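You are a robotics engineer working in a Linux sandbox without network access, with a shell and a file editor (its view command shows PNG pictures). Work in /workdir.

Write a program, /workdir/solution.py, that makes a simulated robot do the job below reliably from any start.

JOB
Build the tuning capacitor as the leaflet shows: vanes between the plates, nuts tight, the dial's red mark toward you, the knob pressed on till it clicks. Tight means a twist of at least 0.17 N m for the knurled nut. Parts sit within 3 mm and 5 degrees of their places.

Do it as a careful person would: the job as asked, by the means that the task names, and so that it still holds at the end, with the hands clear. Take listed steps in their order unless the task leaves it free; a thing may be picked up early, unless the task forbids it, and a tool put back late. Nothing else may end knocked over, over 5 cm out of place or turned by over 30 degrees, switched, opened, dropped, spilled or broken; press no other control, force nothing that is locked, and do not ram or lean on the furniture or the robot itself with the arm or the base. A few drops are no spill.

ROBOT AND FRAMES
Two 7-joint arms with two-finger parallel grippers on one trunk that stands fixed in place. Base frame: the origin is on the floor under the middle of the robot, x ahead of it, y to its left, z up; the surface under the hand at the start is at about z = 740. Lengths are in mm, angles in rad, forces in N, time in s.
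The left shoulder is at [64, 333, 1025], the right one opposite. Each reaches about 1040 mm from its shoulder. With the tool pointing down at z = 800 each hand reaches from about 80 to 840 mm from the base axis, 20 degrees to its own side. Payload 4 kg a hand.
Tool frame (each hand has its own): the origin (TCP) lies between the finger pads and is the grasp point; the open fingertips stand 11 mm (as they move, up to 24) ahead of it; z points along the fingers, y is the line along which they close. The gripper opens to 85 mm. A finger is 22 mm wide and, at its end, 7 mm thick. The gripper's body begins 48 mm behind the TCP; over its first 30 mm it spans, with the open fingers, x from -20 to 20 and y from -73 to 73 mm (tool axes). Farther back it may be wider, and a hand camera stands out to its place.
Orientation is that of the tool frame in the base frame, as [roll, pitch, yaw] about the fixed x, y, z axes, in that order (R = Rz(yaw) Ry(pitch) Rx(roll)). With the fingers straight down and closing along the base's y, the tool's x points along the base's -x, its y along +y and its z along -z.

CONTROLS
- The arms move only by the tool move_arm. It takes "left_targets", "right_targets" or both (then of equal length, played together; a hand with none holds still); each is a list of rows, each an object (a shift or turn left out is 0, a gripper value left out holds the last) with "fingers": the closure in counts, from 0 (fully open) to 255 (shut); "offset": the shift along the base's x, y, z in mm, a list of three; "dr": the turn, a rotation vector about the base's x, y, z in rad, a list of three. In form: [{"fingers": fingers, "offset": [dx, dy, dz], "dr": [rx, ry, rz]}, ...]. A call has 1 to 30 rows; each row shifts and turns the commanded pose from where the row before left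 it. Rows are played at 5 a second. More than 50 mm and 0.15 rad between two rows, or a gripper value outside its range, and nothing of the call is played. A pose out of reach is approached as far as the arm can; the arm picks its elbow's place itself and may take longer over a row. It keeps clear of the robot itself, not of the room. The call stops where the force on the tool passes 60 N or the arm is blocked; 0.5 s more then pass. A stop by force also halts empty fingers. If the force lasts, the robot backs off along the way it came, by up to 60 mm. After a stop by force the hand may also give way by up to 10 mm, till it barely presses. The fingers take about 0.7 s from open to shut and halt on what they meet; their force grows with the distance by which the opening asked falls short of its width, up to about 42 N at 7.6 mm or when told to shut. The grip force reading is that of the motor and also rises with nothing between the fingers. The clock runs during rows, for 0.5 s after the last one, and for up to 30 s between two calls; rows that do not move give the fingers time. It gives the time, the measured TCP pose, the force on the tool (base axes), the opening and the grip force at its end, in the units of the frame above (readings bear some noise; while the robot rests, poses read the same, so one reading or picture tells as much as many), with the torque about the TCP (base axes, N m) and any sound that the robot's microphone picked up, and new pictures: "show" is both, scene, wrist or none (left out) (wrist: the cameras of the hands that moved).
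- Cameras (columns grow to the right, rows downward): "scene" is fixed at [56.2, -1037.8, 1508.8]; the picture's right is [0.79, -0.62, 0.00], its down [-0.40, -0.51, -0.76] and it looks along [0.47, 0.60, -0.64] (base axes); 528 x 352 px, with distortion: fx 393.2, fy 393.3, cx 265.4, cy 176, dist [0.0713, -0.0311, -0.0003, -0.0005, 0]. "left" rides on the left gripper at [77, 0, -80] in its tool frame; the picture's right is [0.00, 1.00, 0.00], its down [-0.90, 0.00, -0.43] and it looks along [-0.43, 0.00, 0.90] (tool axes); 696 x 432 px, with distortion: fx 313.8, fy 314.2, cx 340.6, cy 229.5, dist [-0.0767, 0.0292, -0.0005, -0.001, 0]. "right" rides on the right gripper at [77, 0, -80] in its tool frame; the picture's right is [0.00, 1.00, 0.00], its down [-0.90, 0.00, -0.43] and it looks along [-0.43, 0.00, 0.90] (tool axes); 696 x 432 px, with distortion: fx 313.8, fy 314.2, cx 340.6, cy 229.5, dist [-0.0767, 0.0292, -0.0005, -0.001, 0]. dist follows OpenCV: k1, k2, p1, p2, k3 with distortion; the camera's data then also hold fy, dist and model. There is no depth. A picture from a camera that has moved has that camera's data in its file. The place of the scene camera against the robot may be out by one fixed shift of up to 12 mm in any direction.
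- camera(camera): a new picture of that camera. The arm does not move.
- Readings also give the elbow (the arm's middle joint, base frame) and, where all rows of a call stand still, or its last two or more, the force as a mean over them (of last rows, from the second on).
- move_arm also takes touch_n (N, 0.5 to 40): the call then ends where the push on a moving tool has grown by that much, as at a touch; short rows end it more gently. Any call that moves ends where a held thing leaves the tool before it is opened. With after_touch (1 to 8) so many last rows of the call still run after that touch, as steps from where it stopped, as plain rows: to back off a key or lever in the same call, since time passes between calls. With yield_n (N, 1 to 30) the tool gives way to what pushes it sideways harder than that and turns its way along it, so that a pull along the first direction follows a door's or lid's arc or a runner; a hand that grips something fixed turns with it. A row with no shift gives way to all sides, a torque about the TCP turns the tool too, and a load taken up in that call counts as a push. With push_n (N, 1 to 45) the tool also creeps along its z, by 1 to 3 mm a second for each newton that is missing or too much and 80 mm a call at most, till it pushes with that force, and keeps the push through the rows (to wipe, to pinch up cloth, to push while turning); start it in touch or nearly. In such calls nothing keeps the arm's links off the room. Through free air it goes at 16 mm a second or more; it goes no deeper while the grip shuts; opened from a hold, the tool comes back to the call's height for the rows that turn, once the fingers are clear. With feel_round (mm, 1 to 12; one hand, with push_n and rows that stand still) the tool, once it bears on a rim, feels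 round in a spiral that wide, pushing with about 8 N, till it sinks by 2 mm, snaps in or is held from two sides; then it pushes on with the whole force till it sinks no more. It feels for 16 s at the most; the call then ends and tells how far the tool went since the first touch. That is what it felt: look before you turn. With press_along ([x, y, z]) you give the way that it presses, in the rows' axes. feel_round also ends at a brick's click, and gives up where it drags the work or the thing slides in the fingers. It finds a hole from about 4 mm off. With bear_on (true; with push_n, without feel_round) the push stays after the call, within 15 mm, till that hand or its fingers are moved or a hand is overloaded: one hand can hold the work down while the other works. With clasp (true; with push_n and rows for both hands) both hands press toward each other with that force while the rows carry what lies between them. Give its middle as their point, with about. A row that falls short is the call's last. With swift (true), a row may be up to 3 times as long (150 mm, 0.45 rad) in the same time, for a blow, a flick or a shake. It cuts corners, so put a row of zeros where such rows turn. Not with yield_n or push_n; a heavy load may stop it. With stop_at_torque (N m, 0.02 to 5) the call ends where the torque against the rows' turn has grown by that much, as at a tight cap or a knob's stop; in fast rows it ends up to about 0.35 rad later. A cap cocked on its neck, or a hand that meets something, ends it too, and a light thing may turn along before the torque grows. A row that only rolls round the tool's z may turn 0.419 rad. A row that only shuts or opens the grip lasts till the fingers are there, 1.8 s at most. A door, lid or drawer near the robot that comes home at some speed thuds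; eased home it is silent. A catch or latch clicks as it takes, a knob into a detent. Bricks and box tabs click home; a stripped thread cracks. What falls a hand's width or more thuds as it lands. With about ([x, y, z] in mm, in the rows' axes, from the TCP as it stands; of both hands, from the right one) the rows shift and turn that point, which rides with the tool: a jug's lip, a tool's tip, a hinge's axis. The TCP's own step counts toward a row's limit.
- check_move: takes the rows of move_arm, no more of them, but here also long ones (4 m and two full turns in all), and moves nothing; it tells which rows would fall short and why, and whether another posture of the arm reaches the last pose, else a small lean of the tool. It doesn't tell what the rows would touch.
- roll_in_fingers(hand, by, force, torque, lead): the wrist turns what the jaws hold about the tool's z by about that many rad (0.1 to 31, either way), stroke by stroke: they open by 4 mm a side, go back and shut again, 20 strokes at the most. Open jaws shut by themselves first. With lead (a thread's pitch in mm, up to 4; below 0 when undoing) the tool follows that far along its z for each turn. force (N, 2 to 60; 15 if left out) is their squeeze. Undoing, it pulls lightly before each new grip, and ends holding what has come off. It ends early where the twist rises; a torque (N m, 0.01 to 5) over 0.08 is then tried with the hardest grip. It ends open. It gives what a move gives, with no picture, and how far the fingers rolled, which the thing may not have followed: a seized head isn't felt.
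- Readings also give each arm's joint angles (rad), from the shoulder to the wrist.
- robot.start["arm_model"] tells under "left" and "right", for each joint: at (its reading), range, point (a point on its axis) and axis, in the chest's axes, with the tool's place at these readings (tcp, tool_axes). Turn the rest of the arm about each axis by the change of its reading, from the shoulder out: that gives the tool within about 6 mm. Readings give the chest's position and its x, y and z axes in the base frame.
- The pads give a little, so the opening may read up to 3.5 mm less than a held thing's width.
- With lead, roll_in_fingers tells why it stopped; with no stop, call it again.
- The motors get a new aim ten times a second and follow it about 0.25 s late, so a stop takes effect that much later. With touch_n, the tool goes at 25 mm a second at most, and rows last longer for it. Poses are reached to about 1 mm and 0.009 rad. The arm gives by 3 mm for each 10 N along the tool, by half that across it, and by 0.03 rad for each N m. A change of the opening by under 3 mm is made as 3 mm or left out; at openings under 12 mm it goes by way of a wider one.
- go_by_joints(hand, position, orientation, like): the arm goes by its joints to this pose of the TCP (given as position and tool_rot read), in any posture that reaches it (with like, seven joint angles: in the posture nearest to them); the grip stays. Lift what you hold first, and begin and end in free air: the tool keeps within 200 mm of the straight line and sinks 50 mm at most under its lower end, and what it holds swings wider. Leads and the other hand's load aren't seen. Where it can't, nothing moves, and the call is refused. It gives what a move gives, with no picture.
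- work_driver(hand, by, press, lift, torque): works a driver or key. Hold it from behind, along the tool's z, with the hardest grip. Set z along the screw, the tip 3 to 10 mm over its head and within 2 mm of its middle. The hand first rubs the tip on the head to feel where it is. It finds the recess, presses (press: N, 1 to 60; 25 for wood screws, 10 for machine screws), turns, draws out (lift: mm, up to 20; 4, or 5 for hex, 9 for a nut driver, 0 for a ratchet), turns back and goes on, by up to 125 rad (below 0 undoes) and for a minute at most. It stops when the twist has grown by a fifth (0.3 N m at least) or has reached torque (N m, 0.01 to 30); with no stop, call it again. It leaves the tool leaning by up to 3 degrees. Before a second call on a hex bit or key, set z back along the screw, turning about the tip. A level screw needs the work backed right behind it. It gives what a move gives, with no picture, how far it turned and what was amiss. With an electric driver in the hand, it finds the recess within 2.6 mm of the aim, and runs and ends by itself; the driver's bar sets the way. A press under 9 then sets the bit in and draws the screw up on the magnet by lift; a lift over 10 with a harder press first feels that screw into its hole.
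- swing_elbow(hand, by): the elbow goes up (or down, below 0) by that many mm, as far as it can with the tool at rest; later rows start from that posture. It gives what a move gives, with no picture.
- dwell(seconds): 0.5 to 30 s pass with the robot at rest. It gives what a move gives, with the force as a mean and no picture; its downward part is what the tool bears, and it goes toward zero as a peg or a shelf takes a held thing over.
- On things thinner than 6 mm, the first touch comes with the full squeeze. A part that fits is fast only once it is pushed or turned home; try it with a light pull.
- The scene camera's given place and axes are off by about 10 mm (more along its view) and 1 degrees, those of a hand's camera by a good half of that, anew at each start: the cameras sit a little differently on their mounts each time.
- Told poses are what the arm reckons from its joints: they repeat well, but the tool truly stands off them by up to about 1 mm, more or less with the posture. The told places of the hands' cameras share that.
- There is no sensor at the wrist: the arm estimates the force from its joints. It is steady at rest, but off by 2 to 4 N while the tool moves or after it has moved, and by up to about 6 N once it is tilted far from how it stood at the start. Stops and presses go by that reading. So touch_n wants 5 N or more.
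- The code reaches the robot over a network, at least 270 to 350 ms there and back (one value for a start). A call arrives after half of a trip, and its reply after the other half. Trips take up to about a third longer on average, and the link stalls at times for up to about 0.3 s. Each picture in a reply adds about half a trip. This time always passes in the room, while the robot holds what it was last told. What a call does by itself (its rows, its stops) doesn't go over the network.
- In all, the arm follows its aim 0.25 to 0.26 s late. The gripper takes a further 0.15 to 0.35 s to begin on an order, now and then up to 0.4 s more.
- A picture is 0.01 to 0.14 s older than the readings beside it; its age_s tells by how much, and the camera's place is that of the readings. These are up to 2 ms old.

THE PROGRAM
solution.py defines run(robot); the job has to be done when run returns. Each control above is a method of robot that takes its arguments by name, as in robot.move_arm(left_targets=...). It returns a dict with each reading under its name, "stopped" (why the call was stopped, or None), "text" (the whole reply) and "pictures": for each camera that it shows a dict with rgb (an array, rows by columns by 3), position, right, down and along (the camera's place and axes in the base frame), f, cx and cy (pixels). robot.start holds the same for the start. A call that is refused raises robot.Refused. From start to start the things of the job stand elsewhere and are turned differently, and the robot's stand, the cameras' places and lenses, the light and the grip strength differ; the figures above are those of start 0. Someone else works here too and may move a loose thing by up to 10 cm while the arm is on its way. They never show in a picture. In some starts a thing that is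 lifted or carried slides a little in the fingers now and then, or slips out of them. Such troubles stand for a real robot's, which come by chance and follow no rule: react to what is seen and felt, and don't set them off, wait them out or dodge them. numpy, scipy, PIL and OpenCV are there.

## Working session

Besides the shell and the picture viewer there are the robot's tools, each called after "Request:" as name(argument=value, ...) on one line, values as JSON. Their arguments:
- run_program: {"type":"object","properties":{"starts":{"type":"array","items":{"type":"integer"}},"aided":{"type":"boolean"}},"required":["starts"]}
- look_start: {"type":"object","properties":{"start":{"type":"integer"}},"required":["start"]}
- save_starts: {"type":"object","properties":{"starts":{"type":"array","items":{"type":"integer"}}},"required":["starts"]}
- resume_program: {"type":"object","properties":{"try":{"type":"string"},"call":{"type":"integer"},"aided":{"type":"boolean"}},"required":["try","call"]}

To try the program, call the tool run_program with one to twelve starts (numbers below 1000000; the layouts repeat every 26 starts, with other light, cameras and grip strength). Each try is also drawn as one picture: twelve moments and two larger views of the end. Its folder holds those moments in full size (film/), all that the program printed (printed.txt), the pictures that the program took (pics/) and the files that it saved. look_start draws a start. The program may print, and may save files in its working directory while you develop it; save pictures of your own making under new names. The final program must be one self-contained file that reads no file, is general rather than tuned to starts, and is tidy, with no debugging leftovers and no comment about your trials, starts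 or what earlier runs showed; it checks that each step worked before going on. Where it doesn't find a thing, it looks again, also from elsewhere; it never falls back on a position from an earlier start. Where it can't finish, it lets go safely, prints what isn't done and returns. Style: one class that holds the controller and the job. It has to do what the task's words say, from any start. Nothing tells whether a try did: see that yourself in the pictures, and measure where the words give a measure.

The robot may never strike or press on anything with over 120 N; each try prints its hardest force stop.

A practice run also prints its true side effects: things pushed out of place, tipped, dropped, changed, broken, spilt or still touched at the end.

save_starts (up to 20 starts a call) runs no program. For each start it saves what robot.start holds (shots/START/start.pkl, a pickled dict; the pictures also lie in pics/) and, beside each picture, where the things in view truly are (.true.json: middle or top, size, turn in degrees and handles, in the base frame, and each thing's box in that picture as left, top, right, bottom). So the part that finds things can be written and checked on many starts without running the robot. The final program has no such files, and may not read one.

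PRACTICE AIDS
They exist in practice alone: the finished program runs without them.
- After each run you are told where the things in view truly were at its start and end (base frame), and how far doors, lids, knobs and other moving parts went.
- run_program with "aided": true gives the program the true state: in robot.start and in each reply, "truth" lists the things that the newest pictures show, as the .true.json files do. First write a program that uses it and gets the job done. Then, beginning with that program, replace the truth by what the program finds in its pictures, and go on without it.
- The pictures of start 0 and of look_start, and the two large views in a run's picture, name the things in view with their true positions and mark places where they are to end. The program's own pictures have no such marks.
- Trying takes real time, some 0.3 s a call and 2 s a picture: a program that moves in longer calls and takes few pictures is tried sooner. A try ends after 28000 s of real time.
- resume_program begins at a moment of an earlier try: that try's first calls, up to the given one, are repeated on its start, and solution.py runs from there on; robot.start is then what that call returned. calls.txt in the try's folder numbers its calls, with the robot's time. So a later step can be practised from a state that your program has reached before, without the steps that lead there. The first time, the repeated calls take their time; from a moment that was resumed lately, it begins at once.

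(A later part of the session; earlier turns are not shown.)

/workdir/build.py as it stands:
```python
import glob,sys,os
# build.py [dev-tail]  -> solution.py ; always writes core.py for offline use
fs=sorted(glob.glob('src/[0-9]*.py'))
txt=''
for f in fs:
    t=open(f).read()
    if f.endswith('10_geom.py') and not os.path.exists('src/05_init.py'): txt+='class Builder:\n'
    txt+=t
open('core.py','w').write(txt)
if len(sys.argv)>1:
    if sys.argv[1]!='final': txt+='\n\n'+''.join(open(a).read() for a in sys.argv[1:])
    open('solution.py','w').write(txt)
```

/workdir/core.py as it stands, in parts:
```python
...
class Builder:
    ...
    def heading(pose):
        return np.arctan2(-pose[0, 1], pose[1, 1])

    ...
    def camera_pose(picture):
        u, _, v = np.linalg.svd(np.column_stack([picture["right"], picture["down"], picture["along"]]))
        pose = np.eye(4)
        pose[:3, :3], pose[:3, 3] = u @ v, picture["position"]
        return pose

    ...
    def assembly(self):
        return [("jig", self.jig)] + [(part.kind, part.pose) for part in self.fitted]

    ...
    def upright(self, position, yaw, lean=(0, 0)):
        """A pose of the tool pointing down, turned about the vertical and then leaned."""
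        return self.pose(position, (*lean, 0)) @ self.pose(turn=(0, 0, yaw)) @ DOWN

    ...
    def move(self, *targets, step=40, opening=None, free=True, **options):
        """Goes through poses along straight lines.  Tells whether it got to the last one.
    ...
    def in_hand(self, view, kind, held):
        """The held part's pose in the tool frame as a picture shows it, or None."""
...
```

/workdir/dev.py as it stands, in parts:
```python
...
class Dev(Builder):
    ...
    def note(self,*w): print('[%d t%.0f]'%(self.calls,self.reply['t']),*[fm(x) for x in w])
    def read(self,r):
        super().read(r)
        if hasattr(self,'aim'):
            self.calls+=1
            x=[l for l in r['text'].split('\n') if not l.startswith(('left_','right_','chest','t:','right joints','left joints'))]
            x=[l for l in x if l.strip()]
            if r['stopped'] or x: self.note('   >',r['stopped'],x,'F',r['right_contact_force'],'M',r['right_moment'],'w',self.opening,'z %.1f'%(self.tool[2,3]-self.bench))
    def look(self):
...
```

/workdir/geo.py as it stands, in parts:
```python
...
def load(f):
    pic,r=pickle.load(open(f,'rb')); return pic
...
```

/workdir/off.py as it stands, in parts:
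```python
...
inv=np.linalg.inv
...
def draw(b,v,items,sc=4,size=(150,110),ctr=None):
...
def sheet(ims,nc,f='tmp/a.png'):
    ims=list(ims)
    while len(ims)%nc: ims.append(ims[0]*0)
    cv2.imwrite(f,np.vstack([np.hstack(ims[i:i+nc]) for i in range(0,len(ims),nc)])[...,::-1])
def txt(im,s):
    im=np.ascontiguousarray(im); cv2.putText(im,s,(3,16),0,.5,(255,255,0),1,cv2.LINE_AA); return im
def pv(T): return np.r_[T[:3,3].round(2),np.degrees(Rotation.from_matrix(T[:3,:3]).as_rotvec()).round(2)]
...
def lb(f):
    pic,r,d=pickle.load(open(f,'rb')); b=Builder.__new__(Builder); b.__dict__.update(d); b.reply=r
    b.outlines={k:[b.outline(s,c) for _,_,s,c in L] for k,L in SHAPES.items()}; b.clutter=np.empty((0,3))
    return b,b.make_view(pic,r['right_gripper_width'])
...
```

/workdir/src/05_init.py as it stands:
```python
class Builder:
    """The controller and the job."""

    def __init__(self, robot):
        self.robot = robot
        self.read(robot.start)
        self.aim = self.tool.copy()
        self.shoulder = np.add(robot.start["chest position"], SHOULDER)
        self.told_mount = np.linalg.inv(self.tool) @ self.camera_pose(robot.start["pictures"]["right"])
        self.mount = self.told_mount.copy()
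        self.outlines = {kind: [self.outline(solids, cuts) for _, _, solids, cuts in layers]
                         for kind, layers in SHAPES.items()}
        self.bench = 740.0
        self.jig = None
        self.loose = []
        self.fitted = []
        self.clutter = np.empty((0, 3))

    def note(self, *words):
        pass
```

Request:
run_program(starts=[0])

```text
start 0: the program ran to its end; ended at 335 s after 221 calls; force stops 0; side effects: tc vane5 is still touched; picture: runs/009_start0/film.png
truly, at the start (base frame, mm): stator plate middle [449.0, -380.0, 745.0], turned -79.0 degrees; rotor vane middle [428.0, -633.0, 745.0], turned -116.0 degrees; stator plate middle [352.0, -306.0, 745.0], turned -72.0 degrees; rotor vane middle [354.0, -602.0, 745.0], turned -122.0 degrees; stator plate middle [517.0, -376.0, 745.0], turned -92.0 degrees; rotor vane middle [542.0, -636.0, 745.0], turned -112.0 degrees; stator plate middle [494.0, -242.0, 745.0], turned -67.0 degrees; rotor vane middle [473.0, -718.0, 745.0], turned -86.0 degrees; stator plate middle [618.0, -406.0, 745.0], turned -80.0 degrees; rotor vane middle [620.0, -646.0, 745.0], turned -57.0 degrees; stator plate middle [614.0, -252.0, 745.0], turned -74.0 degrees; ceramic bridge middle [419.0, -497.0, 746.0], turned 80.0 degrees; tuning dial middle [606.0, -722.0, 745.0], turned 2.0 degrees; knurled nut middle [400.0, -718.0, 748.0], turned 102.0 degrees; knurled nut middle [533.0, -778.0, 748.0], turned 104.0 degrees; tuning knob middle [665.0, -781.0, 749.0], turned 20.0 degrees
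truly, at the end (base frame, mm): stator plate middle [543.0, -520.0, 779.0], turned -90.0 degrees; rotor vane middle [533.0, -520.0, 781.0], turned -90.0 degrees; stator plate middle [352.0, -306.0, 745.0], turned -72.0 degrees; rotor vane middle [354.0, -602.0, 745.0], turned -122.0 degrees; stator plate middle [543.0, -520.0, 761.0], turned -90.0 degrees; rotor vane middle [533.0, -520.0, 772.0], turned -91.0 degrees; stator plate middle [494.0, -242.0, 745.0], turned -67.0 degrees; rotor vane middle [473.0, -718.0, 745.0], turned -86.0 degrees; stator plate middle [543.0, -520.0, 770.0], turned -90.0 degrees; rotor vane middle [534.0, -522.0, 852.0], turned -90.0 degrees; stator plate middle [614.0, -252.0, 745.0], turned -74.0 degrees; ceramic bridge middle [419.0, -497.0, 746.0], turned 80.0 degrees; tuning dial middle [606.0, -722.0, 745.0], turned 2.0 degrees; knurled nut middle [400.0, -718.0, 748.0], turned 102.0 degrees; knurled nut middle [533.0, -778.0, 748.0], turned 104.0 degrees; tuning knob middle [665.0, -781.0, 749.0], turned 20.0 degrees
100.14 [ -0.08  -0.17 100.14  -0.18  -0.56   0.69]
[195 t300] in hand vane 0.85 [-0.06  0.17 -0.16  0.16  0.27 -0.54]
[195 t300] jig 0.89 [ 0.03 -0.6   0.    0.    0.   -0.05]
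[197 t303] aligned [ 0.39  0.12  0.12  0.12 -0.09  0.08]
[198 t307]    > stopped in row 14 (right hand): the force on the tool changed by as much as was asked; the commanded pose now lies on the row's line, as far along as the tool got (stopped in row 14 (right hand): the force on the tool changed by as much as was asked; the commanded pose now lies on the row's line, as far along as the tool got) F (0.10 1.80 2.40) M (-0.31 0.18 0.05) w 18.10 z 115.9
[199 t307] in hand vane 0.92 [ 0.07  0.05 -0.02  0.08 -0.23  0.46]
[199 t307] threaded 87.96 [-0.26  0.   87.96  0.16 -0.35  0.32]
[202 t310] in hand vane 0.86 [-0.09 -0.3   0.3  -0.11  0.26 -0.59]
[202 t310] jig 0.92 [-0.13 -0.59  0.    0.    0.   -0.05]
[204 t313] aligned [-0.06 -0.34  0.04  0.08 -0.06 -0.3 ]
[205 t316]    > stopped in row 7 (right hand): the force on the tool changed by as much as was asked; the commanded pose now lies on the row's line, as far along as the tool got (stopped in row 7 (right hand): the force on the tool changed by as much as was asked; the commanded pose now lies on the row's line, as far along as the tool got) F (0.60 0.30 1.30) M (-0.04 0.24 -0.14) w 18.10 z 128.3
[206 t316] in hand vane 0.85 [ 0.07  0.16 -0.21 -0.13 -0.2   0.64]
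[206 t316] threaded 100.45 [  0.31  -0.38 100.45   0.04  -0.28   0.89]
[209 t318] in hand vane 0.85 [-0.01 -0.06  0.09  0.16 -0.1   0.06]
[209 t318] jig 0.92 [-0.07 -0.74  0.    0.    0.   -0.03]
[211 t321] aligned [0.1  0.29 0.17 0.04 0.26 0.05]
[212 t323]    > stopped in row 7 (right hand): the force on the tool changed by as much as was asked; the commanded pose now lies on the row's line, as far along as the tool got (stopped in row 7 (right hand): the force on the tool changed by as much as was asked; the commanded pose now lies on the row's line, as far along as the tool got) F (0.30 0.90 2.40) M (-0.10 0.18 -0.16) w 18.10 z 128.1
[213 t323] in hand vane 0.85 [-0.04  0.04 -0.03  0.13  0.14 -0.41]
[213 t323] threaded 100.29 [  0.1   -0.53 100.29  -0.13   0.16  -0.48]
[216 t326] in hand vane 0.85 [ 0.07  0.17 -0.2   0.03 -0.25  0.39]
[216 t326] jig 0.93 [ 0.04 -0.63  0.    0.    0.   -0.05]
[218 t329] aligned [0.49 0.01 0.51 0.09 0.04 0.05]
[220 t332] in hand vane 0.91 [ 0.    0.07 -0.    0.05 -0.09 -0.21]
[220 t332] threaded 87.59 [-0.38  0.33 87.59  0.18 -0.3  -0.2 ]
```

```bash
cd /workdir; python3 - <<'E'
s=open('dev.py').read()
s=s.replace("""            if r['stopped'] or x: self.note('   >',r['stopped'],x,""","""            x=[l for l in x if l!=r['stopped']]; st=(r['stopped'] or '').replace("the force on the tool changed by as much as was asked; the commanded pose now lies on the row's line, as far along as the tool got",'TOUCH').replace(' (right hand)','')
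            if st or x: self.note('   >',st,x,""")
open('dev.py','w').write(s)
E
sed -e 's/stopped in row \([0-9]*\) (right hand): the force on the tool changed[^F]*F/TOUCH \1 F/' runs/009_start0/printed.txt | head -110
```

```text
[17 t28] calibrated 8 [ 0.1   0.07 -0.25 -0.   -3.07 -4.24 -3.16 -0.02  0.01  0.01] [ 525.85 -520.14  739.75    0.      0.     -0.07] 0.19
[25 t51] survey 4 () 16
[27 t58] approach plate [ 517.87 -375.42  739.6     0.      0.     -2.3 ] [ 518.01 -375.62  739.43    0.      0.     -2.17] 1.97 15.83 0.00 16
[31 t66] take plate [  25.98   -0.12   28.52 -127.47  126.88   -0.03] 35.90 [-0.44  0.01 -0.5   0.09 -0.11  0.13]
[35 t71] in hand plate 0.86 [ 0.34  0.04 -0.58  0.75 -2.54  0.58]
[35 t71] jig 0.96 [-0.05 -0.09  0.    0.    0.    0.01]
[37 t74] aligned [ 0.3  -0.39  0.33  0.01  0.05  0.12]
[39 t76] in hand plate 0.85 [ 0.08 -0.36  0.78 -0.86 -0.21  0.19]
[39 t76] threaded 85.61 [17.43  0.78 85.61 -0.8  -0.05  0.02]
[40 t80]    > TOUCH 9 F (-4.00 4.70 -0.20) M (-0.54 -0.15 -0.13) w 35.90 z 93.5
[43 t83] seated plate 0.92 [-0.48  0.3  -2.1   1.33 -0.36 -0.04]
[45 t86] approach vane [ 535.02 -632.32  739.71    0.      0.    -21.85] [ 535.06 -632.24  739.47    0.      0.    -21.97] 1.95 15.63 0.00 15
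[49 t93] take vane [   0.34   -0.32   27.03  127.19 -127.29   -0.29] 18.10 [-0.2   0.15  0.17 -0.09 -0.17  0.05]
[53 t98] in hand vane 0.86 [-0.59 -0.3  -0.01 -0.5   0.15  0.03]
[53 t98] jig 0.94 [-0.06 -0.69  0.    0.    0.   -0.06]
[55 t101] aligned [-0.52  0.03 -0.4   0.15 -0.13 -0.03]
[56 t104]    > TOUCH 14 F (-0.40 1.60 2.20) M (-0.32 0.00 -0.06) w 18.10 z 115.2
[57 t104] in hand vane 0.92 [ 0.    0.13 -0.13  0.27  0.03  0.08]
[57 t104] threaded 88.07 [-0.64  0.11 88.07  0.4  -0.07 -0.07]
[60 t108] in hand vane 0.90 [ 0.    0.05 -0.09  0.31 -0.25 -0.04]
[60 t108] jig 0.82 [-0.22 -0.58  0.    0.    0.   -0.06]
[62 t110] aligned [ 0.3  -0.13 -0.28 -0.21  0.09 -0.06]
[64 t114] in hand vane 0.88 [ 0.01  0.04  0.01 -0.33  0.24 -0.04]
[64 t114] threaded 88.30 [-0.38 -0.12 88.3  -0.31  0.44 -0.03]
[67 t117] in hand vane 0.84 [-0.05 -0.16  0.14 -0.19 -0.13 -0.05]
[67 t117] jig 0.87 [-0.16 -0.48  0.    0.    0.   -0.06]
[69 t120] aligned [-0.33 -0.18 -0.13 -0.14  0.09  0.01]
[71 t124] in hand vane 0.79 [-0.06 -0.12  0.08  0.59 -0.14 -3.62]
[71 t124] threaded 85.72 [-0.95  0.24 85.72  0.6   0.12 -3.7 ]
[75 t133] seated vane 0.86 [-0.68 -0.17 -0.33 -0.85 -0.17 -0.02]
[77 t136] approach plate [ 618.67 -406.55  739.26    0.      0.     10.03] [ 618.83 -406.7   739.05    0.      0.     10.13] 1.97 20.42 0.00 14
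[81 t144] take plate [  26.09   -0.28   28.1  -127.14  127.27   -0.09] 35.90 [-0.06 -0.26 -0.28 -0.21 -0.    0.06]
[85 t148] in hand plate 0.84 [-0.42  1.23 -0.07  0.94 -1.72 -0.35]
[85 t148] jig 0.94 [ 0.16 -0.29  0.    0.    0.    0.03]
[87 t151] aligned [-0.27 -0.01  0.14 -0.29  0.03  0.16]
[89 t154] in hand plate 0.86 [ 0.13 -0.04  0.25 -0.38 -0.2  -0.03]
[89 t154] threaded 85.18 [17.26  0.29 85.18 -0.31  0.14 -0.16]
[93 t163] seated plate 0.93 [ 0.76 -0.24 -0.79 -0.32  0.09  0.37]
[95 t166] approach vane [ 420.47 -628.47  739.62    0.      0.    -26.  ] [ 420.81 -628.61  739.39    0.      0.    -26.27] 1.94 25.63 0.00 13
[99 t173] take vane [   0.41   -0.28   26.91  127.   -127.47    0.1 ] 18.10 [-0.36 -0.03  0.19  0.21  0.    0.21]
[103 t178] in hand vane 0.86 [-0.54  0.12 -0.3  -0.36  0.36 -0.08]
[103 t178] jig 0.87 [-0.09 -0.45  0.    0.    0.   -0.05]
[105 t180] aligned [ 0.03  0.5  -0.44  0.21  0.19 -0.36]
[106 t184]    > TOUCH 14 F (-1.20 2.10 1.70) M (-0.26 0.07 -0.13) w 18.10 z 115.2
[107 t184] in hand vane 0.88 [ 0.02  0.23 -0.21 -0.01  0.04  0.12]
[107 t184] threaded 87.82 [-0.47  0.26 87.82 -0.2  -0.17  0.43]
[110 t188] in hand vane 0.87 [-0.   -0.05 -0.04  0.18 -0.22 -0.05]
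[110 t188] jig 0.86 [-0.02 -0.46  0.    0.    0.   -0.04]
[112 t191] aligned [-0.08 -0.26  0.02 -0.19  0.07  0.09]
[113 t193]    > TOUCH 7 F (0.70 3.20 1.90) M (-0.44 0.28 -0.11) w 18.10 z 127.6
[114 t193] in hand vane 0.88 [ 0.01  0.07 -0.03  0.02  0.08  0.06]
[114 t193] threaded 100.15 [ -0.1   -0.05 100.15  -0.05   0.39  -0.08]
[117 t196] in hand vane 0.90 [ 0.   -0.04 -0.06  0.28 -0.14 -0.05]
[117 t196] jig 0.71 [-0.11  0.05  0.    0.    0.    0.02]
[119 t199] aligned [ 0.55 -0.23 -0.29  0.28  0.11  0.14]
[121 t202] in hand vane 0.87 [ 0.01  0.12 -0.02 -0.27  0.32  0.12]
[121 t202] threaded 84.98 [-0.66  0.58 84.98 -0.15  0.5  -0.  ]
[122 t206]    > TOUCH 11 F (-1.80 -0.20 0.90) M (0.00 -0.06 -0.32) w 18.10 z 86.3
[125 t210] seated vane 0.90 [-0.4   0.27 -0.43 -0.62  0.29  0.64]
[127 t213] approach plate [ 449.4  -380.21  739.43    0.      0.     11.44] [ 449.45 -380.36  739.07    0.      0.     11.41] 1.95 21.55 0.00 12
[131 t220] take plate [  25.8     0.62   28.78 -127.24  127.29   -0.23] 35.90 [ 0.24 -0.56 -0.66  0.09  0.11  0.02]
[135 t225] in hand plate 0.83 [ 0.51  0.94 -0.23  0.83 -2.94 -0.72]
[135 t225] jig 0.89 [-0.06 -0.32  0.    0.    0.    0.03]
[137 t228] aligned [-0.44 -0.18  0.3   0.07 -0.3   0.16]
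[138 t230]    > TOUCH 6 F (0.10 0.90 0.80) M (0.12 0.33 -0.22) w 35.90 z 117.7
[139 t230] in hand plate 0.86 [ 0.15  0.06 -0.06  0.04 -0.11  0.17]
[139 t230] threaded 88.95 [17.54  0.39 88.95  0.45 -0.06  0.02]
[142 t233] in hand plate 0.83 [ 0.04 -0.1   0.31 -0.31 -0.01  0.01]
[142 t233] jig 0.94 [ 0.1  -0.58  0.    0.    0.    0.  ]
[144 t236] aligned [-0.19  0.4  -0.6   0.19 -0.2  -0.04]
[145 t238]    > TOUCH 6 F (-3.80 1.30 1.20) M (0.04 -0.04 -0.08) w 35.90 z 117.1
[146 t238] in hand plate 0.86 [-0.    0.07 -0.17  0.12  0.04  0.01]
[146 t238] threaded 88.48 [17.32  0.65 88.48  0.26  0.09  0.04]
[149 t241] in hand plate 0.86 [-0.05  0.08 -0.25  0.28 -0.01 -0.03]
[149 t241] jig 0.91 [-0.04 -0.4   0.    0.    0.    0.  ]
[151 t243] aligned [ 0.65  0.19 -0.55  0.16  0.14 -0.  ]
[152 t246]    > TOUCH 6 F (-1.60 4.20 0.40) M (-0.36 0.12 -0.15) w 35.90 z 117.4
[153 t246] in hand plate 0.84 [ 0.14  0.09  0.7  -1.5  -0.18  0.14]
[153 t246] threaded 89.44 [17.53  0.89 89.44 -1.41 -0.12  0.21]
[156 t249] in hand plate 0.86 [-0.02 -0.   -0.   -0.01 -0.04  0.01]
[156 t249] jig 0.95 [-0.05 -0.36  0.    0.    0.   -0.  ]
[158 t251] aligned [ 0.54 -0.65 -0.76  0.15  0.15  0.36]
[159 t253]    > TOUCH 5 F (0.00 1.40 2.40) M (-0.31 0.05 -0.16) w 35.90 z 119.6
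[160 t253] in hand plate 0.83 [ 0.06 -0.11  0.15 -0.05 -0.12  0.01]
[160 t253] threaded 91.24 [18.57 -1.49 91.24 -0.21 -0.15 -0.34]
[163 t256] in hand plate 0.77 [-0.05 -0.33  0.15  0.3   0.23  0.04]
[163 t256] jig 0.93 [-0.04 -0.29  0.    0.    0.    0.02]
[165 t259] aligned [ 0.48 -0.04  0.27 -0.07 -0.19 -0.2 ]
[167 t261] in hand plate 0.84 [ 0.    0.24  0.35 -1.2  -0.11  0.11]
[167 t261] threaded 84.49 [17.17  0.66 84.49 -1.23 -0.03  0.15]
[168 t265]    > TOUCH 15 F (-3.10 2.70 1.80) M (-0.32 0.06 -0.12) w 35.90 z 76.2
[171 t269] seated plate 0.92 [-0.09 -0.05  0.07 -0.6   0.28  0.63]
[173 t272] approach vane [ 613.45 -650.96  739.68    0.      0.     31.65] [ 613.53 -651.31  739.41    0.      0.     32.86] 1.87 23.55 0.00 11
[177 t279] take vane [   0.08    0.22   27.09 -127.41  127.12   -0.23] 18.10 [-0.13  0.19 -0.49 -0.02  0.17 -0.13]
[181 t284] in hand vane 0.85 [ 0.07  1.21 -0.52 -0.75 -0.15 -0.01]
[181 t284] jig 0.89 [ 0.09 -0.56  0.    0.    0.   -0.05]
[183 t287] aligned [ 0.56  0.11  0.24 -0.04  0.01  0.2 ]
[184 t290]    > TOUCH 7 F (-0.70 2.40 1.90) M (-0.37 0.03 -0.30) w 18.10 z 127.4
[185 t290] in hand vane 0.86 [ 0.01  0.26 -0.27  0.22 -0.27 -0.18]
[185 t290] threaded 99.59 [-0.28 -0.24 99.59  0.27 -0.12 -0.43]
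[188 t292] in hand vane 0.85 [-0.06  0.07 -0.09  0.11  0.33 -0.52]
[188 t292] jig 0.96 [-0.12 -0.67  0.    0.    0.   -0.06]
[190 t295] aligned [-0.12 -0.05 -0.49  0.32  0.02 -0.08]
[191 t298]    > TOUCH 7 F (0.40 0.80 2.10) M (-0.09 0.23 -0.09) w 18.10 z 127.9
[192 t298] in hand vane 0.84 [ 0.09 -0.17  0.15 -0.28 -0.36  0.67]
[192 t298] threaded 100.14 [ -0.08  -0.17 100.14  -0.18  -0.56   0.69]
[195 t300] in hand vane 0.85 [-0.06  0.17 -0.16  0.16  0.27 -0.54]
[195 t300] jig 0.89 [ 0.03 -0.6   0.    0.    0.   -0.05]
[197 t303] aligned [ 0.39  0.12  0.12  0.12 -0.09  0.08]
[198 t307]    > TOUCH 14 F (0.10 1.80 2.40) M (-0.31 0.18 0.05) w 18.10 z 115.9
```

View /workdir/runs/009_start0/film.png

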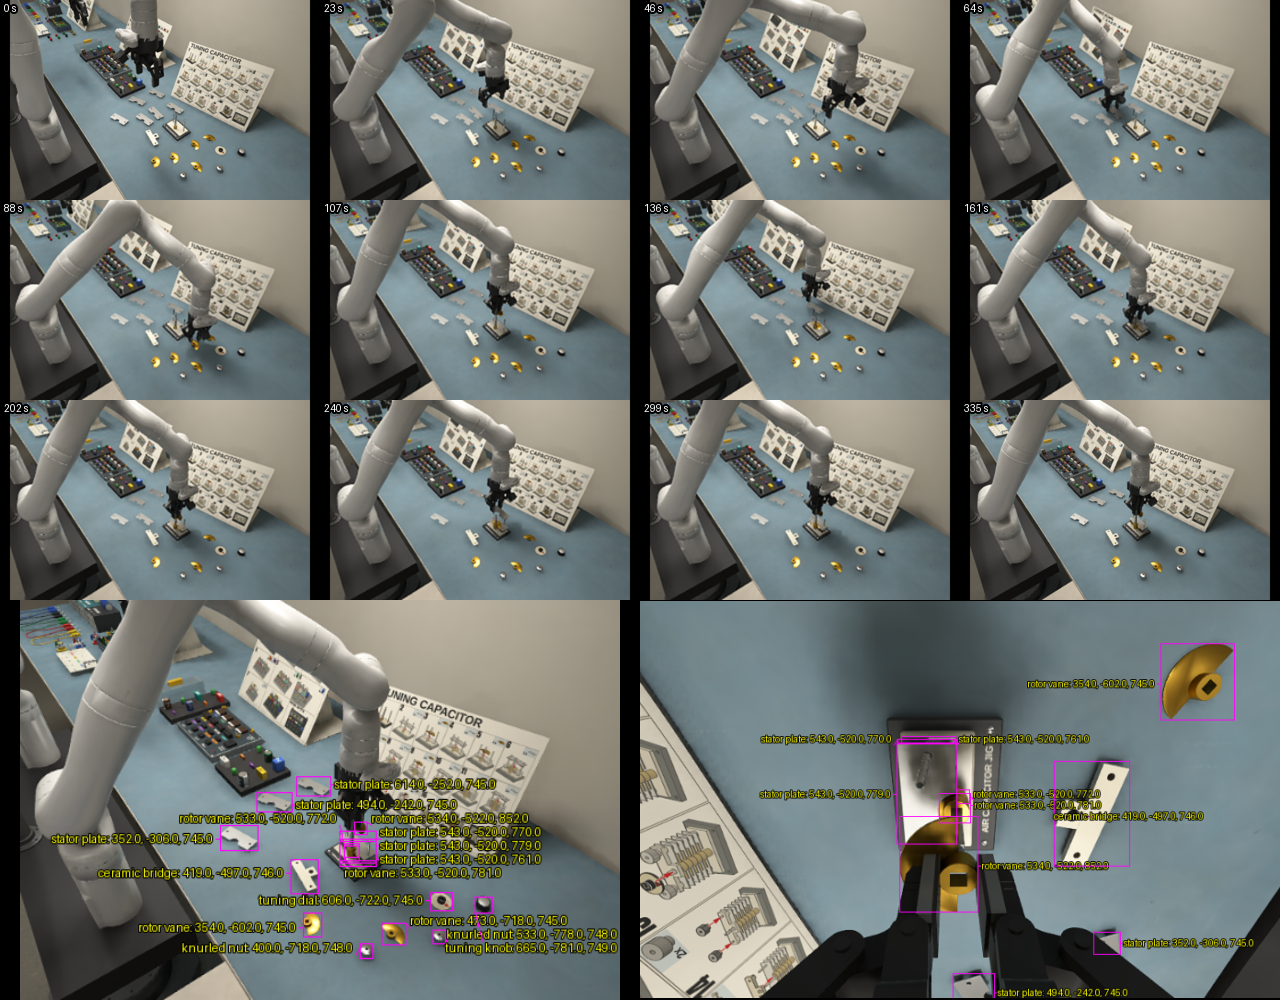

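```bash
cd /workdir; python3 - <<'E'
from off import *
ims=[]
G={'plate':(0,26,5+23.1),'vane':(0,0,3.5+24.2)}
for n,k in((35,'plate'),(39,'plate'),(53,'vane'),(57,'vane'),(114,'vane'),(121,'vane')):
    b,v=lb('runs/009_start0/v%03d.pkl'%n)
    side=1 if b.heading(v.tool)>0 else -1
    h=b.in_hand(v,k,inv(b.upright(np.array(G[k])*(1,side,1),side*np.pi/2))); P=v.tool@h
    print(n,pv(inv(b.jig)@P),side)
    sc,size=(2.7,(170,260)) if k=='plate' else (4.5,(102.3,156))
    im=draw(b,v,[(k,P),('jig',b.jig,b.assembly()[1:]+[(k,P)])],sc,size,ctr=(340,200) if k=='plate' else (348,275))
    ims.append(txt(im[:700,:458],str(n)))
sheet(ims,3)
E
```

```text
35 [18.96 -0.25 97.72  0.53 -2.73  0.81] 1
39 [18.41 -0.24 85.75 -0.89  0.08  0.08] 1
53 [  0.69  -1.22 109.9   -0.56  -0.28   0.21] 1
57 [ 0.64 -0.71 87.74  0.48 -0.17 -0.02] 1
114 [  1.38  -1.24 100.17  -0.14   0.16  -0.08] 1
121 [ 0.33 -0.33 85.   -0.18  0.38  0.01] 1
```

View /workdir/tmp/a.png

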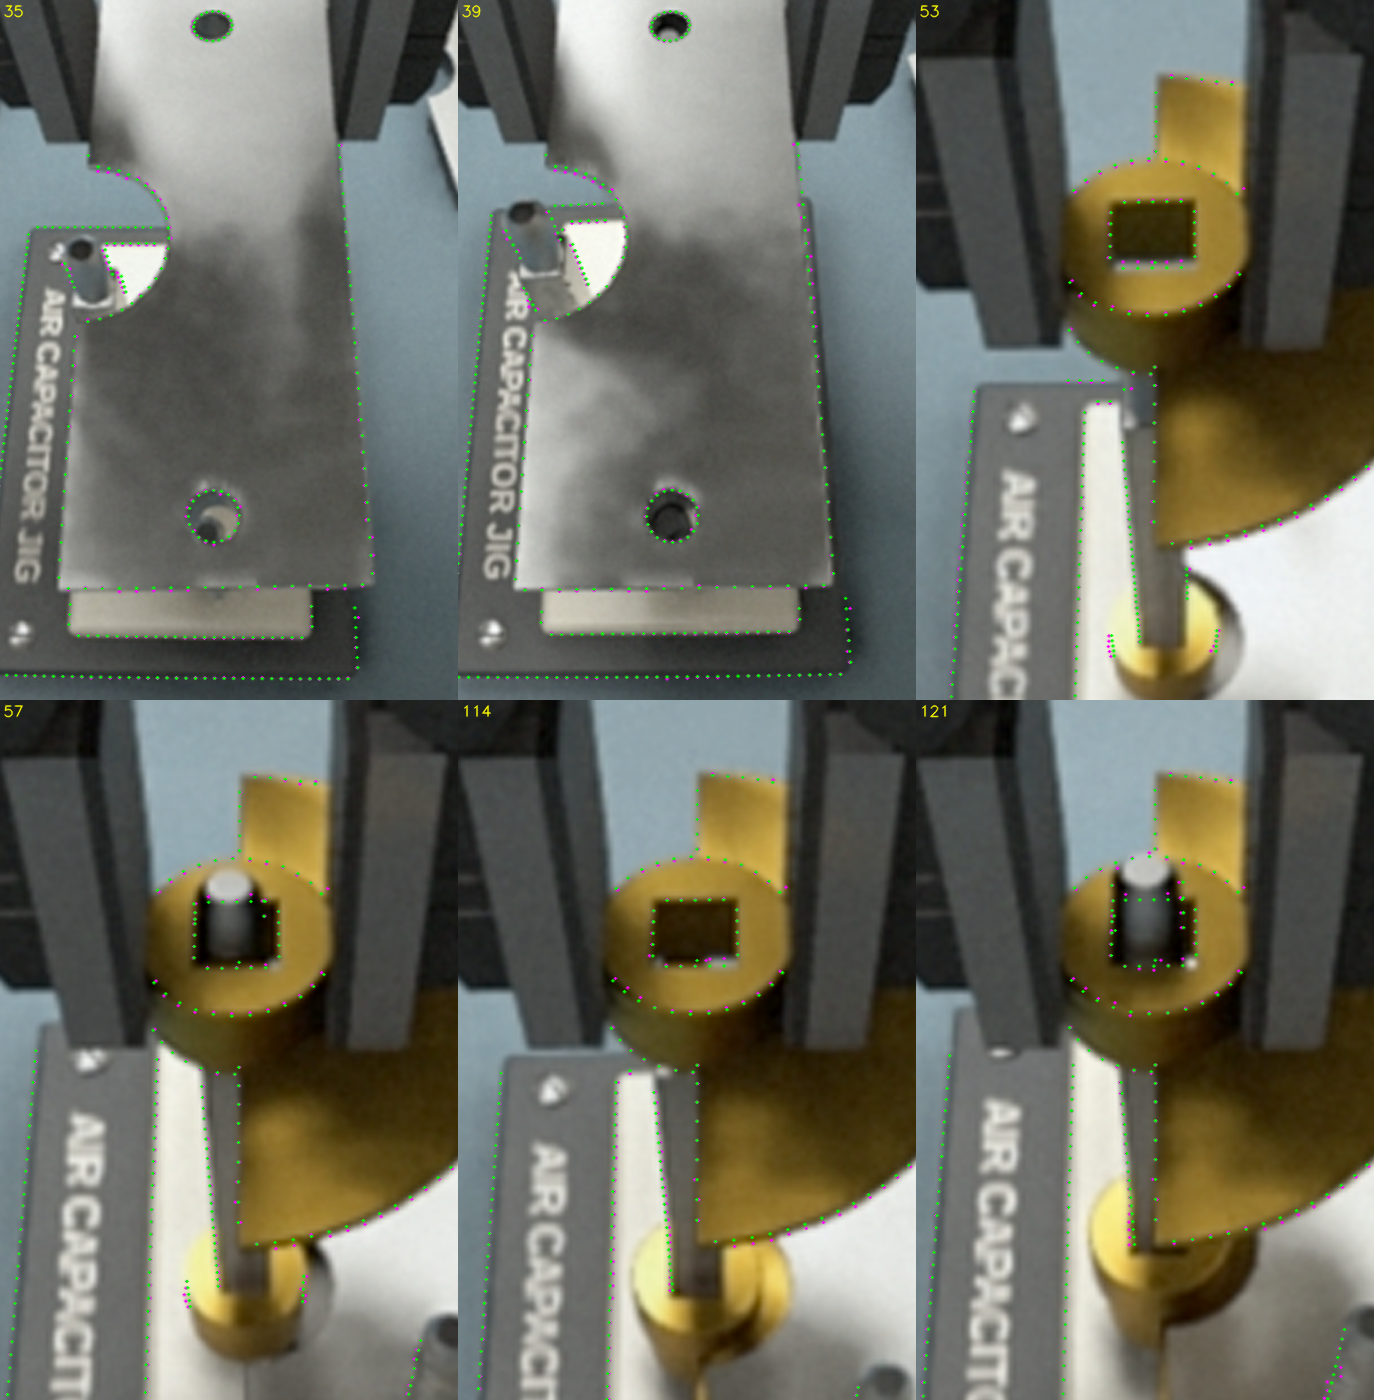

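```bash
cd /workdir; python3 - <<'E'
from off import *
for f in sorted(glob.glob('runs/009_start0/v*.pkl'))[:34]:
    b,v=lb(f); print(f[-8:],pv(inv(b.tool)@v.tool),(v.tool-b.tool)[:3,3].round(2),(b.aim-b.tool)[:3,3].round(2),round(np.degrees(b.heading(b.tool))))
print(b.told_mount, pv(inv(b.told_mount)@b.mount))
E
cat runs/009_start0/calls.txt | sed -n 50,58p | cut -c1-300; ls runs/009_start0/pics | head -4; cat runs/009_start0/pics/$(ls runs/009_start0/pics | grep json | sed -n 12p)
```

```text
v003.pkl [ 0.15 -0.49  0.22  0.04  0.09 -0.03] [ 0.02 -0.51 -0.22] [-0.25 -0.06  0.01] 20
v005.pkl [ 1.27 -0.94 -0.14 -0.01  0.08  0.03] [ 0.94 -1.27  0.14] [-0.08 -0.12 -0.08] 90
v007.pkl [ 0.85 -1.11 -0.33 -0.09  0.01 -0.02] [ 1.11 -0.64  0.65] [ 0.06 -0.11 -0.18] 90
v009.pkl [ 0.67 -1.3   0.4  -0.07  0.09 -0.04] [ 1.4  -0.29 -0.51] [ 0.3   0.4  -0.01] 100
v011.pkl [ 1.71 -0.13 -0.19 -0.02  0.05  0.03] [1.71 0.13 0.19] [-0.58 -0.18  0.04] 180
v013.pkl [ 1.08  0.88  0.08 -0.09  0.02  0.09] [ 0.88  1.09 -0.08] [-0.33 -0.04  0.02] -90
v015.pkl [ 0.57  0.77  0.04 -0.01  0.02  0.02] [0.77 0.53 0.2 ] [-0.07  0.    0.17] -90
v017.pkl [ 1.09  0.58 -0.47 -0.03  0.05 -0.02] [0.76 1.07 0.15] [-0.28 -0.09  0.53] -100
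v019.pkl [ 1.22 -0.99 -0.07  0.05  0.06 -0.11] [ 0.99 -1.22  0.07] [-0.32  0.12 -0.14] 90
v021.pkl [ 0.95 -1.16  0.14  0.04  0.13 -0.01] [ 1.16 -0.94 -0.15] [ 0.18  0.52 -0.14] 90
v023.pkl [ 0.82 -1.03 -0.38  0.03  0.12 -0.02] [ 1.03 -0.82  0.37] [0.13 0.27 0.01] 90
v025.pkl [ 1.05 -1.17 -0.05  0.08  0.16 -0.07] [ 1.16 -1.06  0.05] [ 0.13 -0.18 -0.04] 90
v027.pkl [ 1.3   0.08  0.02  0.1   0.06 -0.05] [-0.14 -1.3  -0.01] [-0.49 -0.27  0.03] 88
v035.pkl [ 0.93 -1.1  -0.09  0.02  0.13 -0.07] [ 1.11 -0.92  0.1 ] [ 0.34 -0.37  0.46] 90
v039.pkl [ 0.96 -0.95 -0.09  0.02  0.05 -0.06] [ 0.94 -0.97  0.06] [ 0.62 -1.34  0.29] 89
v043.pkl [ 1.1  -0.99  0.05 -0.05  0.08 -0.08] [ 0.97 -1.11 -0.08] [-0.25  0.25  0.08] 89
v045.pkl [ 0.09 -0.52  0.27 -0.06  0.07 -0.11] [ 0.45 -0.27 -0.27] [-0.34  0.39 -0.15] 68
v053.pkl [ 0.87 -1.02 -0.14  0.01  0.08  0.02] [ 1.02 -0.87  0.15] [-0.07  0.16  0.34] 90
v057.pkl [ 1.   -1.26  0.02 -0.03  0.08 -0.07] [ 1.26 -1.   -0.03] [0. 0. 0.] 90
v060.pkl [ 0.96 -0.84  0.07  0.03  0.09  0.04] [ 0.84 -0.96 -0.08] [-0.71  0.24  0.06] 90
v064.pkl [ 0.86 -0.92  0.26  0.01  0.09  0.  ] [ 0.91 -0.86 -0.26] [ 0.14 -0.55 -3.42] 90
v067.pkl [ 1.09 -0.86  0.    0.01  0.02  0.02] [ 0.86 -1.09 -0.  ] [-0.12 -0.06 -0.2 ] 90
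v071.pkl [ 0.95 -1.15 -0.43  0.07  0.17  0.05] [ 1.15 -0.96  0.41] [ 0.71 -0.16 -0.7 ] 90
v075.pkl [ 0.99 -1.12  0.4  -0.06  0.07 -0.05] [ 1.11 -0.98 -0.42] [ 0.25  0.07 -0.17] 90
v077.pkl [ 1.46 -0.05  0.68 -0.03  0.09 -0.08] [ 0.31 -1.43 -0.68] [-0.68 -0.28  0.06] 100
v085.pkl [ 0.86 -1.38 -0.25  0.04  0.13 -0.07] [ 1.38 -0.86  0.25] [0.17 0.19 0.45] 90
v089.pkl [ 0.62 -1.04  0.05  0.02  0.03 -0.02] [ 1.03 -0.62 -0.08] [ 0.8  -0.43  0.09] 90
v093.pkl [ 1.21 -1.43 -0.77 -0.03  0.09 -0.04] [ 1.45 -1.19  0.74] [ 0.2  -0.07  0.63] 90
v095.pkl [ 0.21  0.16  0.55  0.08  0.15 -0.  ] [-0.23 -0.12 -0.55] [-0.36  0.47 -0.19] 64
v103.pkl [ 0.19 -1.13 -0.2   0.07  0.11 -0.09] [ 1.13 -0.2   0.2 ] [-0.09  0.28  0.23] 90
v107.pkl [ 0.86 -1.13  0.16  0.06  0.07 -0.01] [ 1.14 -0.85 -0.15] [0. 0. 0.] 90
v110.pkl [ 0.51 -1.08  0.04  0.08  0.09 -0.03] [ 1.08 -0.52 -0.04] [-0.37  0.52  0.54] 90
v114.pkl [ 1.19 -1.43 -0.11  0.1   0.11 -0.  ] [ 1.42 -1.2   0.1 ] [0. 0. 0.] 90
v117.pkl [ 0.92 -1.09  0.52 -0.04  0.11 -0.04] [ 1.09 -0.93 -0.51] [-0.09  0.36 -0.08] 90
[[  0.00009803  -0.90247757  -0.43073685  76.09991222]
 [  0.99999991   0.00026813  -0.00033419   0.18376452]
 [  0.00041709  -0.43073678   0.90247751 -79.70012291]
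 [  0.           0.           0.           1.        ]] [-3.07 -4.24 -3.16 -0.92  0.54  0.44]
50 94.6 s move_arm
51 96.9 s move_arm
52 97.9 s move_arm
53 98.3 s camera
54 99.5 s move_arm
55 100.6 s move_arm
56 104.1 s move_arm
57 104.5 s camera
58 106.5 s move_arm
000_left.json
000_left.png
000_right.json
000_right.png
{"position": [524.5, -376.5, 1039.0], "right": [-1.0, -0.0018, -0.0009], "down": [-0.0019, 0.9021, 0.4316], "along": [-0.0, 0.4316, -0.9021], "f": 313.8, "cx": 340.6, "cy": 229.5, "fy": 314.2, "dist": [-0.0767, 0.0292, -0.0005, -0.001, 0], "model": "radial", "age_s": 0.136}
```

```bash
cd /workdir; cat > tail_x.py <<'E'


def run(robot):
    b=Dev(robot); rng=np.random.default_rng(1); D=[]
    def rec(tag):
        r1=b.tool.copy(); c1=b.camera_pose(robot.camera(camera='right')['pictures']['right']) if tag=='big' else None
        o=robot.move_arm(right_targets=[{}]*3,show='wrist'); b.read(o)
        D.append((tag,b.aim.copy(),r1,c1,b.tool.copy(),b.camera_pose(o['pictures']['right']),o['right_joint angles']))
    for p,y in (((525,-520,890),90),((518,-350,830),88),((535,-632,830),68),((420,-628,830),64),((525,-520,890),180),((525,-520,890),270),((525,-520,890),90)):
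        b.move(b.upright((*b.aim[:2,3],900),b.heading(b.aim)),b.upright((*p[:2],900),np.radians(y)),b.upright(p,np.radians(y)),free=False); rec('big')
    for k in range(22):
        b.move(b.upright(np.array((525,-520,885))+rng.uniform(-1,1,3)*(1.5,1.5,6),np.pi/2),step=3,free=False); rec('small')
    pickle.dump((D,b.told_mount),open('D.pkl','wb'))
E
python3 build.py dev.py tail_x.py
```

```text
(no output)
```

Request:
run_program(starts=[0])

```text
start 0: the program ran to its end; ended at 103 s after 65 calls; force stops 0; side effects: none; picture: runs/010_start0/film.png
truly, at the start (base frame, mm): stator plate middle [449.0, -380.0, 745.0], turned -79.0 degrees; rotor vane middle [428.0, -633.0, 745.0], turned -116.0 degrees; stator plate middle [352.0, -306.0, 745.0], turned -72.0 degrees; rotor vane middle [354.0, -602.0, 745.0], turned -122.0 degrees; stator plate middle [517.0, -376.0, 745.0], turned -92.0 degrees; rotor vane middle [542.0, -636.0, 745.0], turned -112.0 degrees; stator plate middle [494.0, -242.0, 745.0], turned -67.0 degrees; rotor vane middle [473.0, -718.0, 745.0], turned -86.0 degrees; stator plate middle [618.0, -406.0, 745.0], turned -80.0 degrees; rotor vane middle [620.0, -646.0, 745.0], turned -57.0 degrees; stator plate middle [614.0, -252.0, 745.0], turned -74.0 degrees; ceramic bridge middle [419.0, -497.0, 746.0], turned 80.0 degrees; tuning dial middle [606.0, -722.0, 745.0], turned 2.0 degrees; knurled nut middle [400.0, -718.0, 748.0], turned 102.0 degrees; knurled nut middle [533.0, -778.0, 748.0], turned 104.0 degrees; tuning knob middle [665.0, -781.0, 749.0], turned 20.0 degrees
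truly, at the end (base frame, mm): stator plate middle [449.0, -380.0, 745.0], turned -79.0 degrees; rotor vane middle [428.0, -633.0, 745.0], turned -116.0 degrees; stator plate middle [352.0, -306.0, 745.0], turned -72.0 degrees; rotor vane middle [354.0, -602.0, 745.0], turned -122.0 degrees; stator plate middle [517.0, -376.0, 745.0], turned -92.0 degrees; rotor vane middle [542.0, -636.0, 745.0], turned -112.0 degrees; stator plate middle [494.0, -242.0, 745.0], turned -67.0 degrees; rotor vane middle [473.0, -718.0, 745.0], turned -86.0 degrees; stator plate middle [618.0, -406.0, 745.0], turned -80.0 degrees; rotor vane middle [620.0, -646.0, 745.0], turned -57.0 degrees; stator plate middle [614.0, -252.0, 745.0], turned -74.0 degrees; ceramic bridge middle [419.0, -497.0, 746.0], turned 80.0 degrees; tuning dial middle [606.0, -722.0, 745.0], turned 2.0 degrees; knurled nut middle [400.0, -718.0, 748.0], turned 102.0 degrees; knurled nut middle [533.0, -778.0, 748.0], turned 104.0 degrees; tuning knob middle [665.0, -781.0, 749.0], turned 20.0 degrees
```

```bash
cd /workdir; python3 - <<'E'
from off import *
D,M=pickle.load(open(sorted(glob.glob('runs/*/D.pkl'))[-1],'rb'))
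def d(A,B): return np.r_[(A-B)[:3,3].round(2),np.degrees(Rotation.from_matrix(A[:3,:3]@B[:3,:3].T).as_rotvec()).round(2)]
for tag,aim,r1,c1,r2,c2,q in D:
    print(tag,'r1-aim',d(r1,aim)[:3],'r2-aim',d(r2,aim),'cam-aim',d(c2@inv(M),aim),'' if c1 is None else d(c1,c2)[:3])
E
```

```text
big r1-aim [0.  0.9 0.2] r2-aim [ 0.1   0.7   0.2  -0.    0.09  0.1 ] cam-aim [ 1.23 -0.14  0.27 -0.1   0.05  0.14] [0.1 0.  0. ]
big r1-aim [-0.2  0.6 -0.2] r2-aim [-0.1   0.5   0.2  -0.12 -0.02  0.1 ] cam-aim [ 0.91 -0.45  0.3  -0.15 -0.01  0.18] [ 0.   0.  -0.2]
big r1-aim [-0.5  0.4 -0.1] r2-aim [-0.5   0.6   0.    0.19  0.02  0.27] cam-aim [ 0.44 -0.27 -0.26  0.21  0.04  0.31] [-0.1  0.  -0.1]
big r1-aim [-0.3  0.4  0.5] r2-aim [-0.1   0.8   0.5  -0.09  0.07  0.09] cam-aim [ 0.48 -0.12  0.42 -0.14  0.02  0.1 ] [-0.1  0.  -0.2]
big r1-aim [-0.1  1.  -0.2] r2-aim [-0.4   0.9   0.1  -0.09 -0.11 -0.  ] cam-aim [ 1.38  0.91  0.14 -0.21 -0.2  -0.02] [ 0.   0.  -0.1]
big r1-aim [-0.2  1.3 -0.4] r2-aim [ 0.    1.2   0.    0.   -0.09  0.01] cam-aim [ 0.67  2.01 -0.21 -0.07 -0.19 -0.02] [-0.1  0.   0. ]
big r1-aim [ 0.2  0.6 -0.4] r2-aim [ 0.    0.6  -0.2   0.06  0.09 -0.24] cam-aim [ 0.85 -0.31 -0.31  0.07  0.06 -0.19] [-0.1  0.  -0.1]
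small r1-aim [-0.34  0.45  0.07] r2-aim [-0.24  0.45  0.37  0.06  0.09 -0.24] cam-aim [ 0.67 -0.66  0.56  0.07  0.06 -0.16] 
small r1-aim [ 0.35  0.76 -0.28] r2-aim [ 0.45  0.76 -0.08  0.06  0.09 -0.24] cam-aim [ 1.36 -0.09 -0.04  0.03  0.07 -0.16] 
small r1-aim [ 0.72  0.67 -0.1 ] r2-aim [ 0.62  0.77 -0.2   0.06  0.09 -0.24] cam-aim [ 1.51 -0.24 -0.31  0.06  0.08 -0.16] 
small r1-aim [-0.48  0.24  0.44] r2-aim [-0.48  0.24 -0.06  0.06  0.09 -0.24] cam-aim [ 1.14 -0.87  0.03  0.07  0.07 -0.17] 
small r1-aim [-0.19  1.03 -0.24] r2-aim [-0.19  0.93 -0.04  0.06  0.09 -0.24] cam-aim [ 0.94 -0.08 -0.06  0.06  0.06 -0.17] 
small r1-aim [-0.56  0.7  -0.14] r2-aim [-0.36  0.8   0.16  0.06  0.09 -0.24] cam-aim [ 0.93  0.08  0.24  0.06  0.06 -0.15] 
small r1-aim [ 0.29  0.41 -0.  ] r2-aim [ 0.29  0.41 -0.    0.06  0.09 -0.24] cam-aim [ 1.6  -0.4  -0.02  0.06  0.07 -0.16] 
small r1-aim [0.16 0.14 0.73] r2-aim [ 0.06  0.04  0.53  0.06  0.09 -0.24] cam-aim [ 0.96 -0.76  0.33  0.07  0.08 -0.17] 
small r1-aim [0.22 0.63 0.11] r2-aim [ 0.12  0.53  0.21  0.06  0.09 -0.24] cam-aim [ 1.06 -0.2   0.38  0.05  0.05 -0.17] 
small r1-aim [-0.33  0.72  0.16] r2-aim [-0.33  0.92 -0.04  0.06  0.09 -0.24] cam-aim [ 0.98 -0.09  0.05  0.07  0.06 -0.16] 
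small r1-aim [0.05 0.35 0.32] r2-aim [ 0.05  0.35  0.42  0.06  0.09 -0.24] cam-aim [ 1.18 -0.66  0.4   0.06  0.05 -0.16] 
small r1-aim [-0.13  0.16  0.19] r2-aim [-0.23  0.16 -0.01  0.06  0.09 -0.24] cam-aim [ 0.88 -0.76  0.06  0.05  0.06 -0.15] 
small r1-aim [-0.42  1.01  0.49] r2-aim [-0.12  0.91  0.69  0.06  0.09 -0.24] cam-aim [ 0.79 -0.11  0.66  0.05  0.06 -0.16] 
small r1-aim [-0.39  0.48  0.57] r2-aim [-0.59  0.58  0.27  0.06  0.09 -0.24] cam-aim [ 0.52 -0.34  0.45  0.06  0.06 -0.15] 
small r1-aim [-0.28  0.42  0.72] r2-aim [-0.48  0.62  0.62  0.06  0.09 -0.24] cam-aim [ 0.64 -0.29  0.61  0.07  0.05 -0.15] 
small r1-aim [-0.43  1.37  0.56] r2-aim [-0.43  1.17  0.66  0.06  0.09 -0.24] cam-aim [ 0.8   0.35  0.74  0.06  0.06 -0.17] 
small r1-aim [-0.14  0.94  0.2 ] r2-aim [ 0.06  0.74  0.5   0.06  0.09 -0.24] cam-aim [ 1.07 -0.06  0.49  0.07  0.06 -0.16] 
small r1-aim [0.24 0.83 0.77] r2-aim [ 0.14  1.03  0.77  0.06  0.09 -0.24] cam-aim [ 1.07 -0.    0.64  0.05  0.05 -0.17] 
small r1-aim [-0.57  1.16  0.04] r2-aim [-0.17  1.16  0.44  0.06  0.09 -0.24] cam-aim [ 1.04  0.22  0.2   0.05  0.05 -0.16] 
small r1-aim [0.02 1.27 0.24] r2-aim [ 0.02  1.07  0.44  0.06  0.09 -0.24] cam-aim [ 1.26  0.24  0.61  0.05  0.05 -0.18] 
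small r1-aim [-0.42  0.98  1.05] r2-aim [-0.32  1.08  0.95  0.06  0.09 -0.24] cam-aim [ 0.7   0.26  0.63  0.06  0.06 -0.17] 
small r1-aim [-0.16  0.89  0.02] r2-aim [-0.16  0.69  0.32  0.06  0.09 -0.24] cam-aim [ 0.83 -0.12  0.3   0.06  0.07 -0.15] 
```

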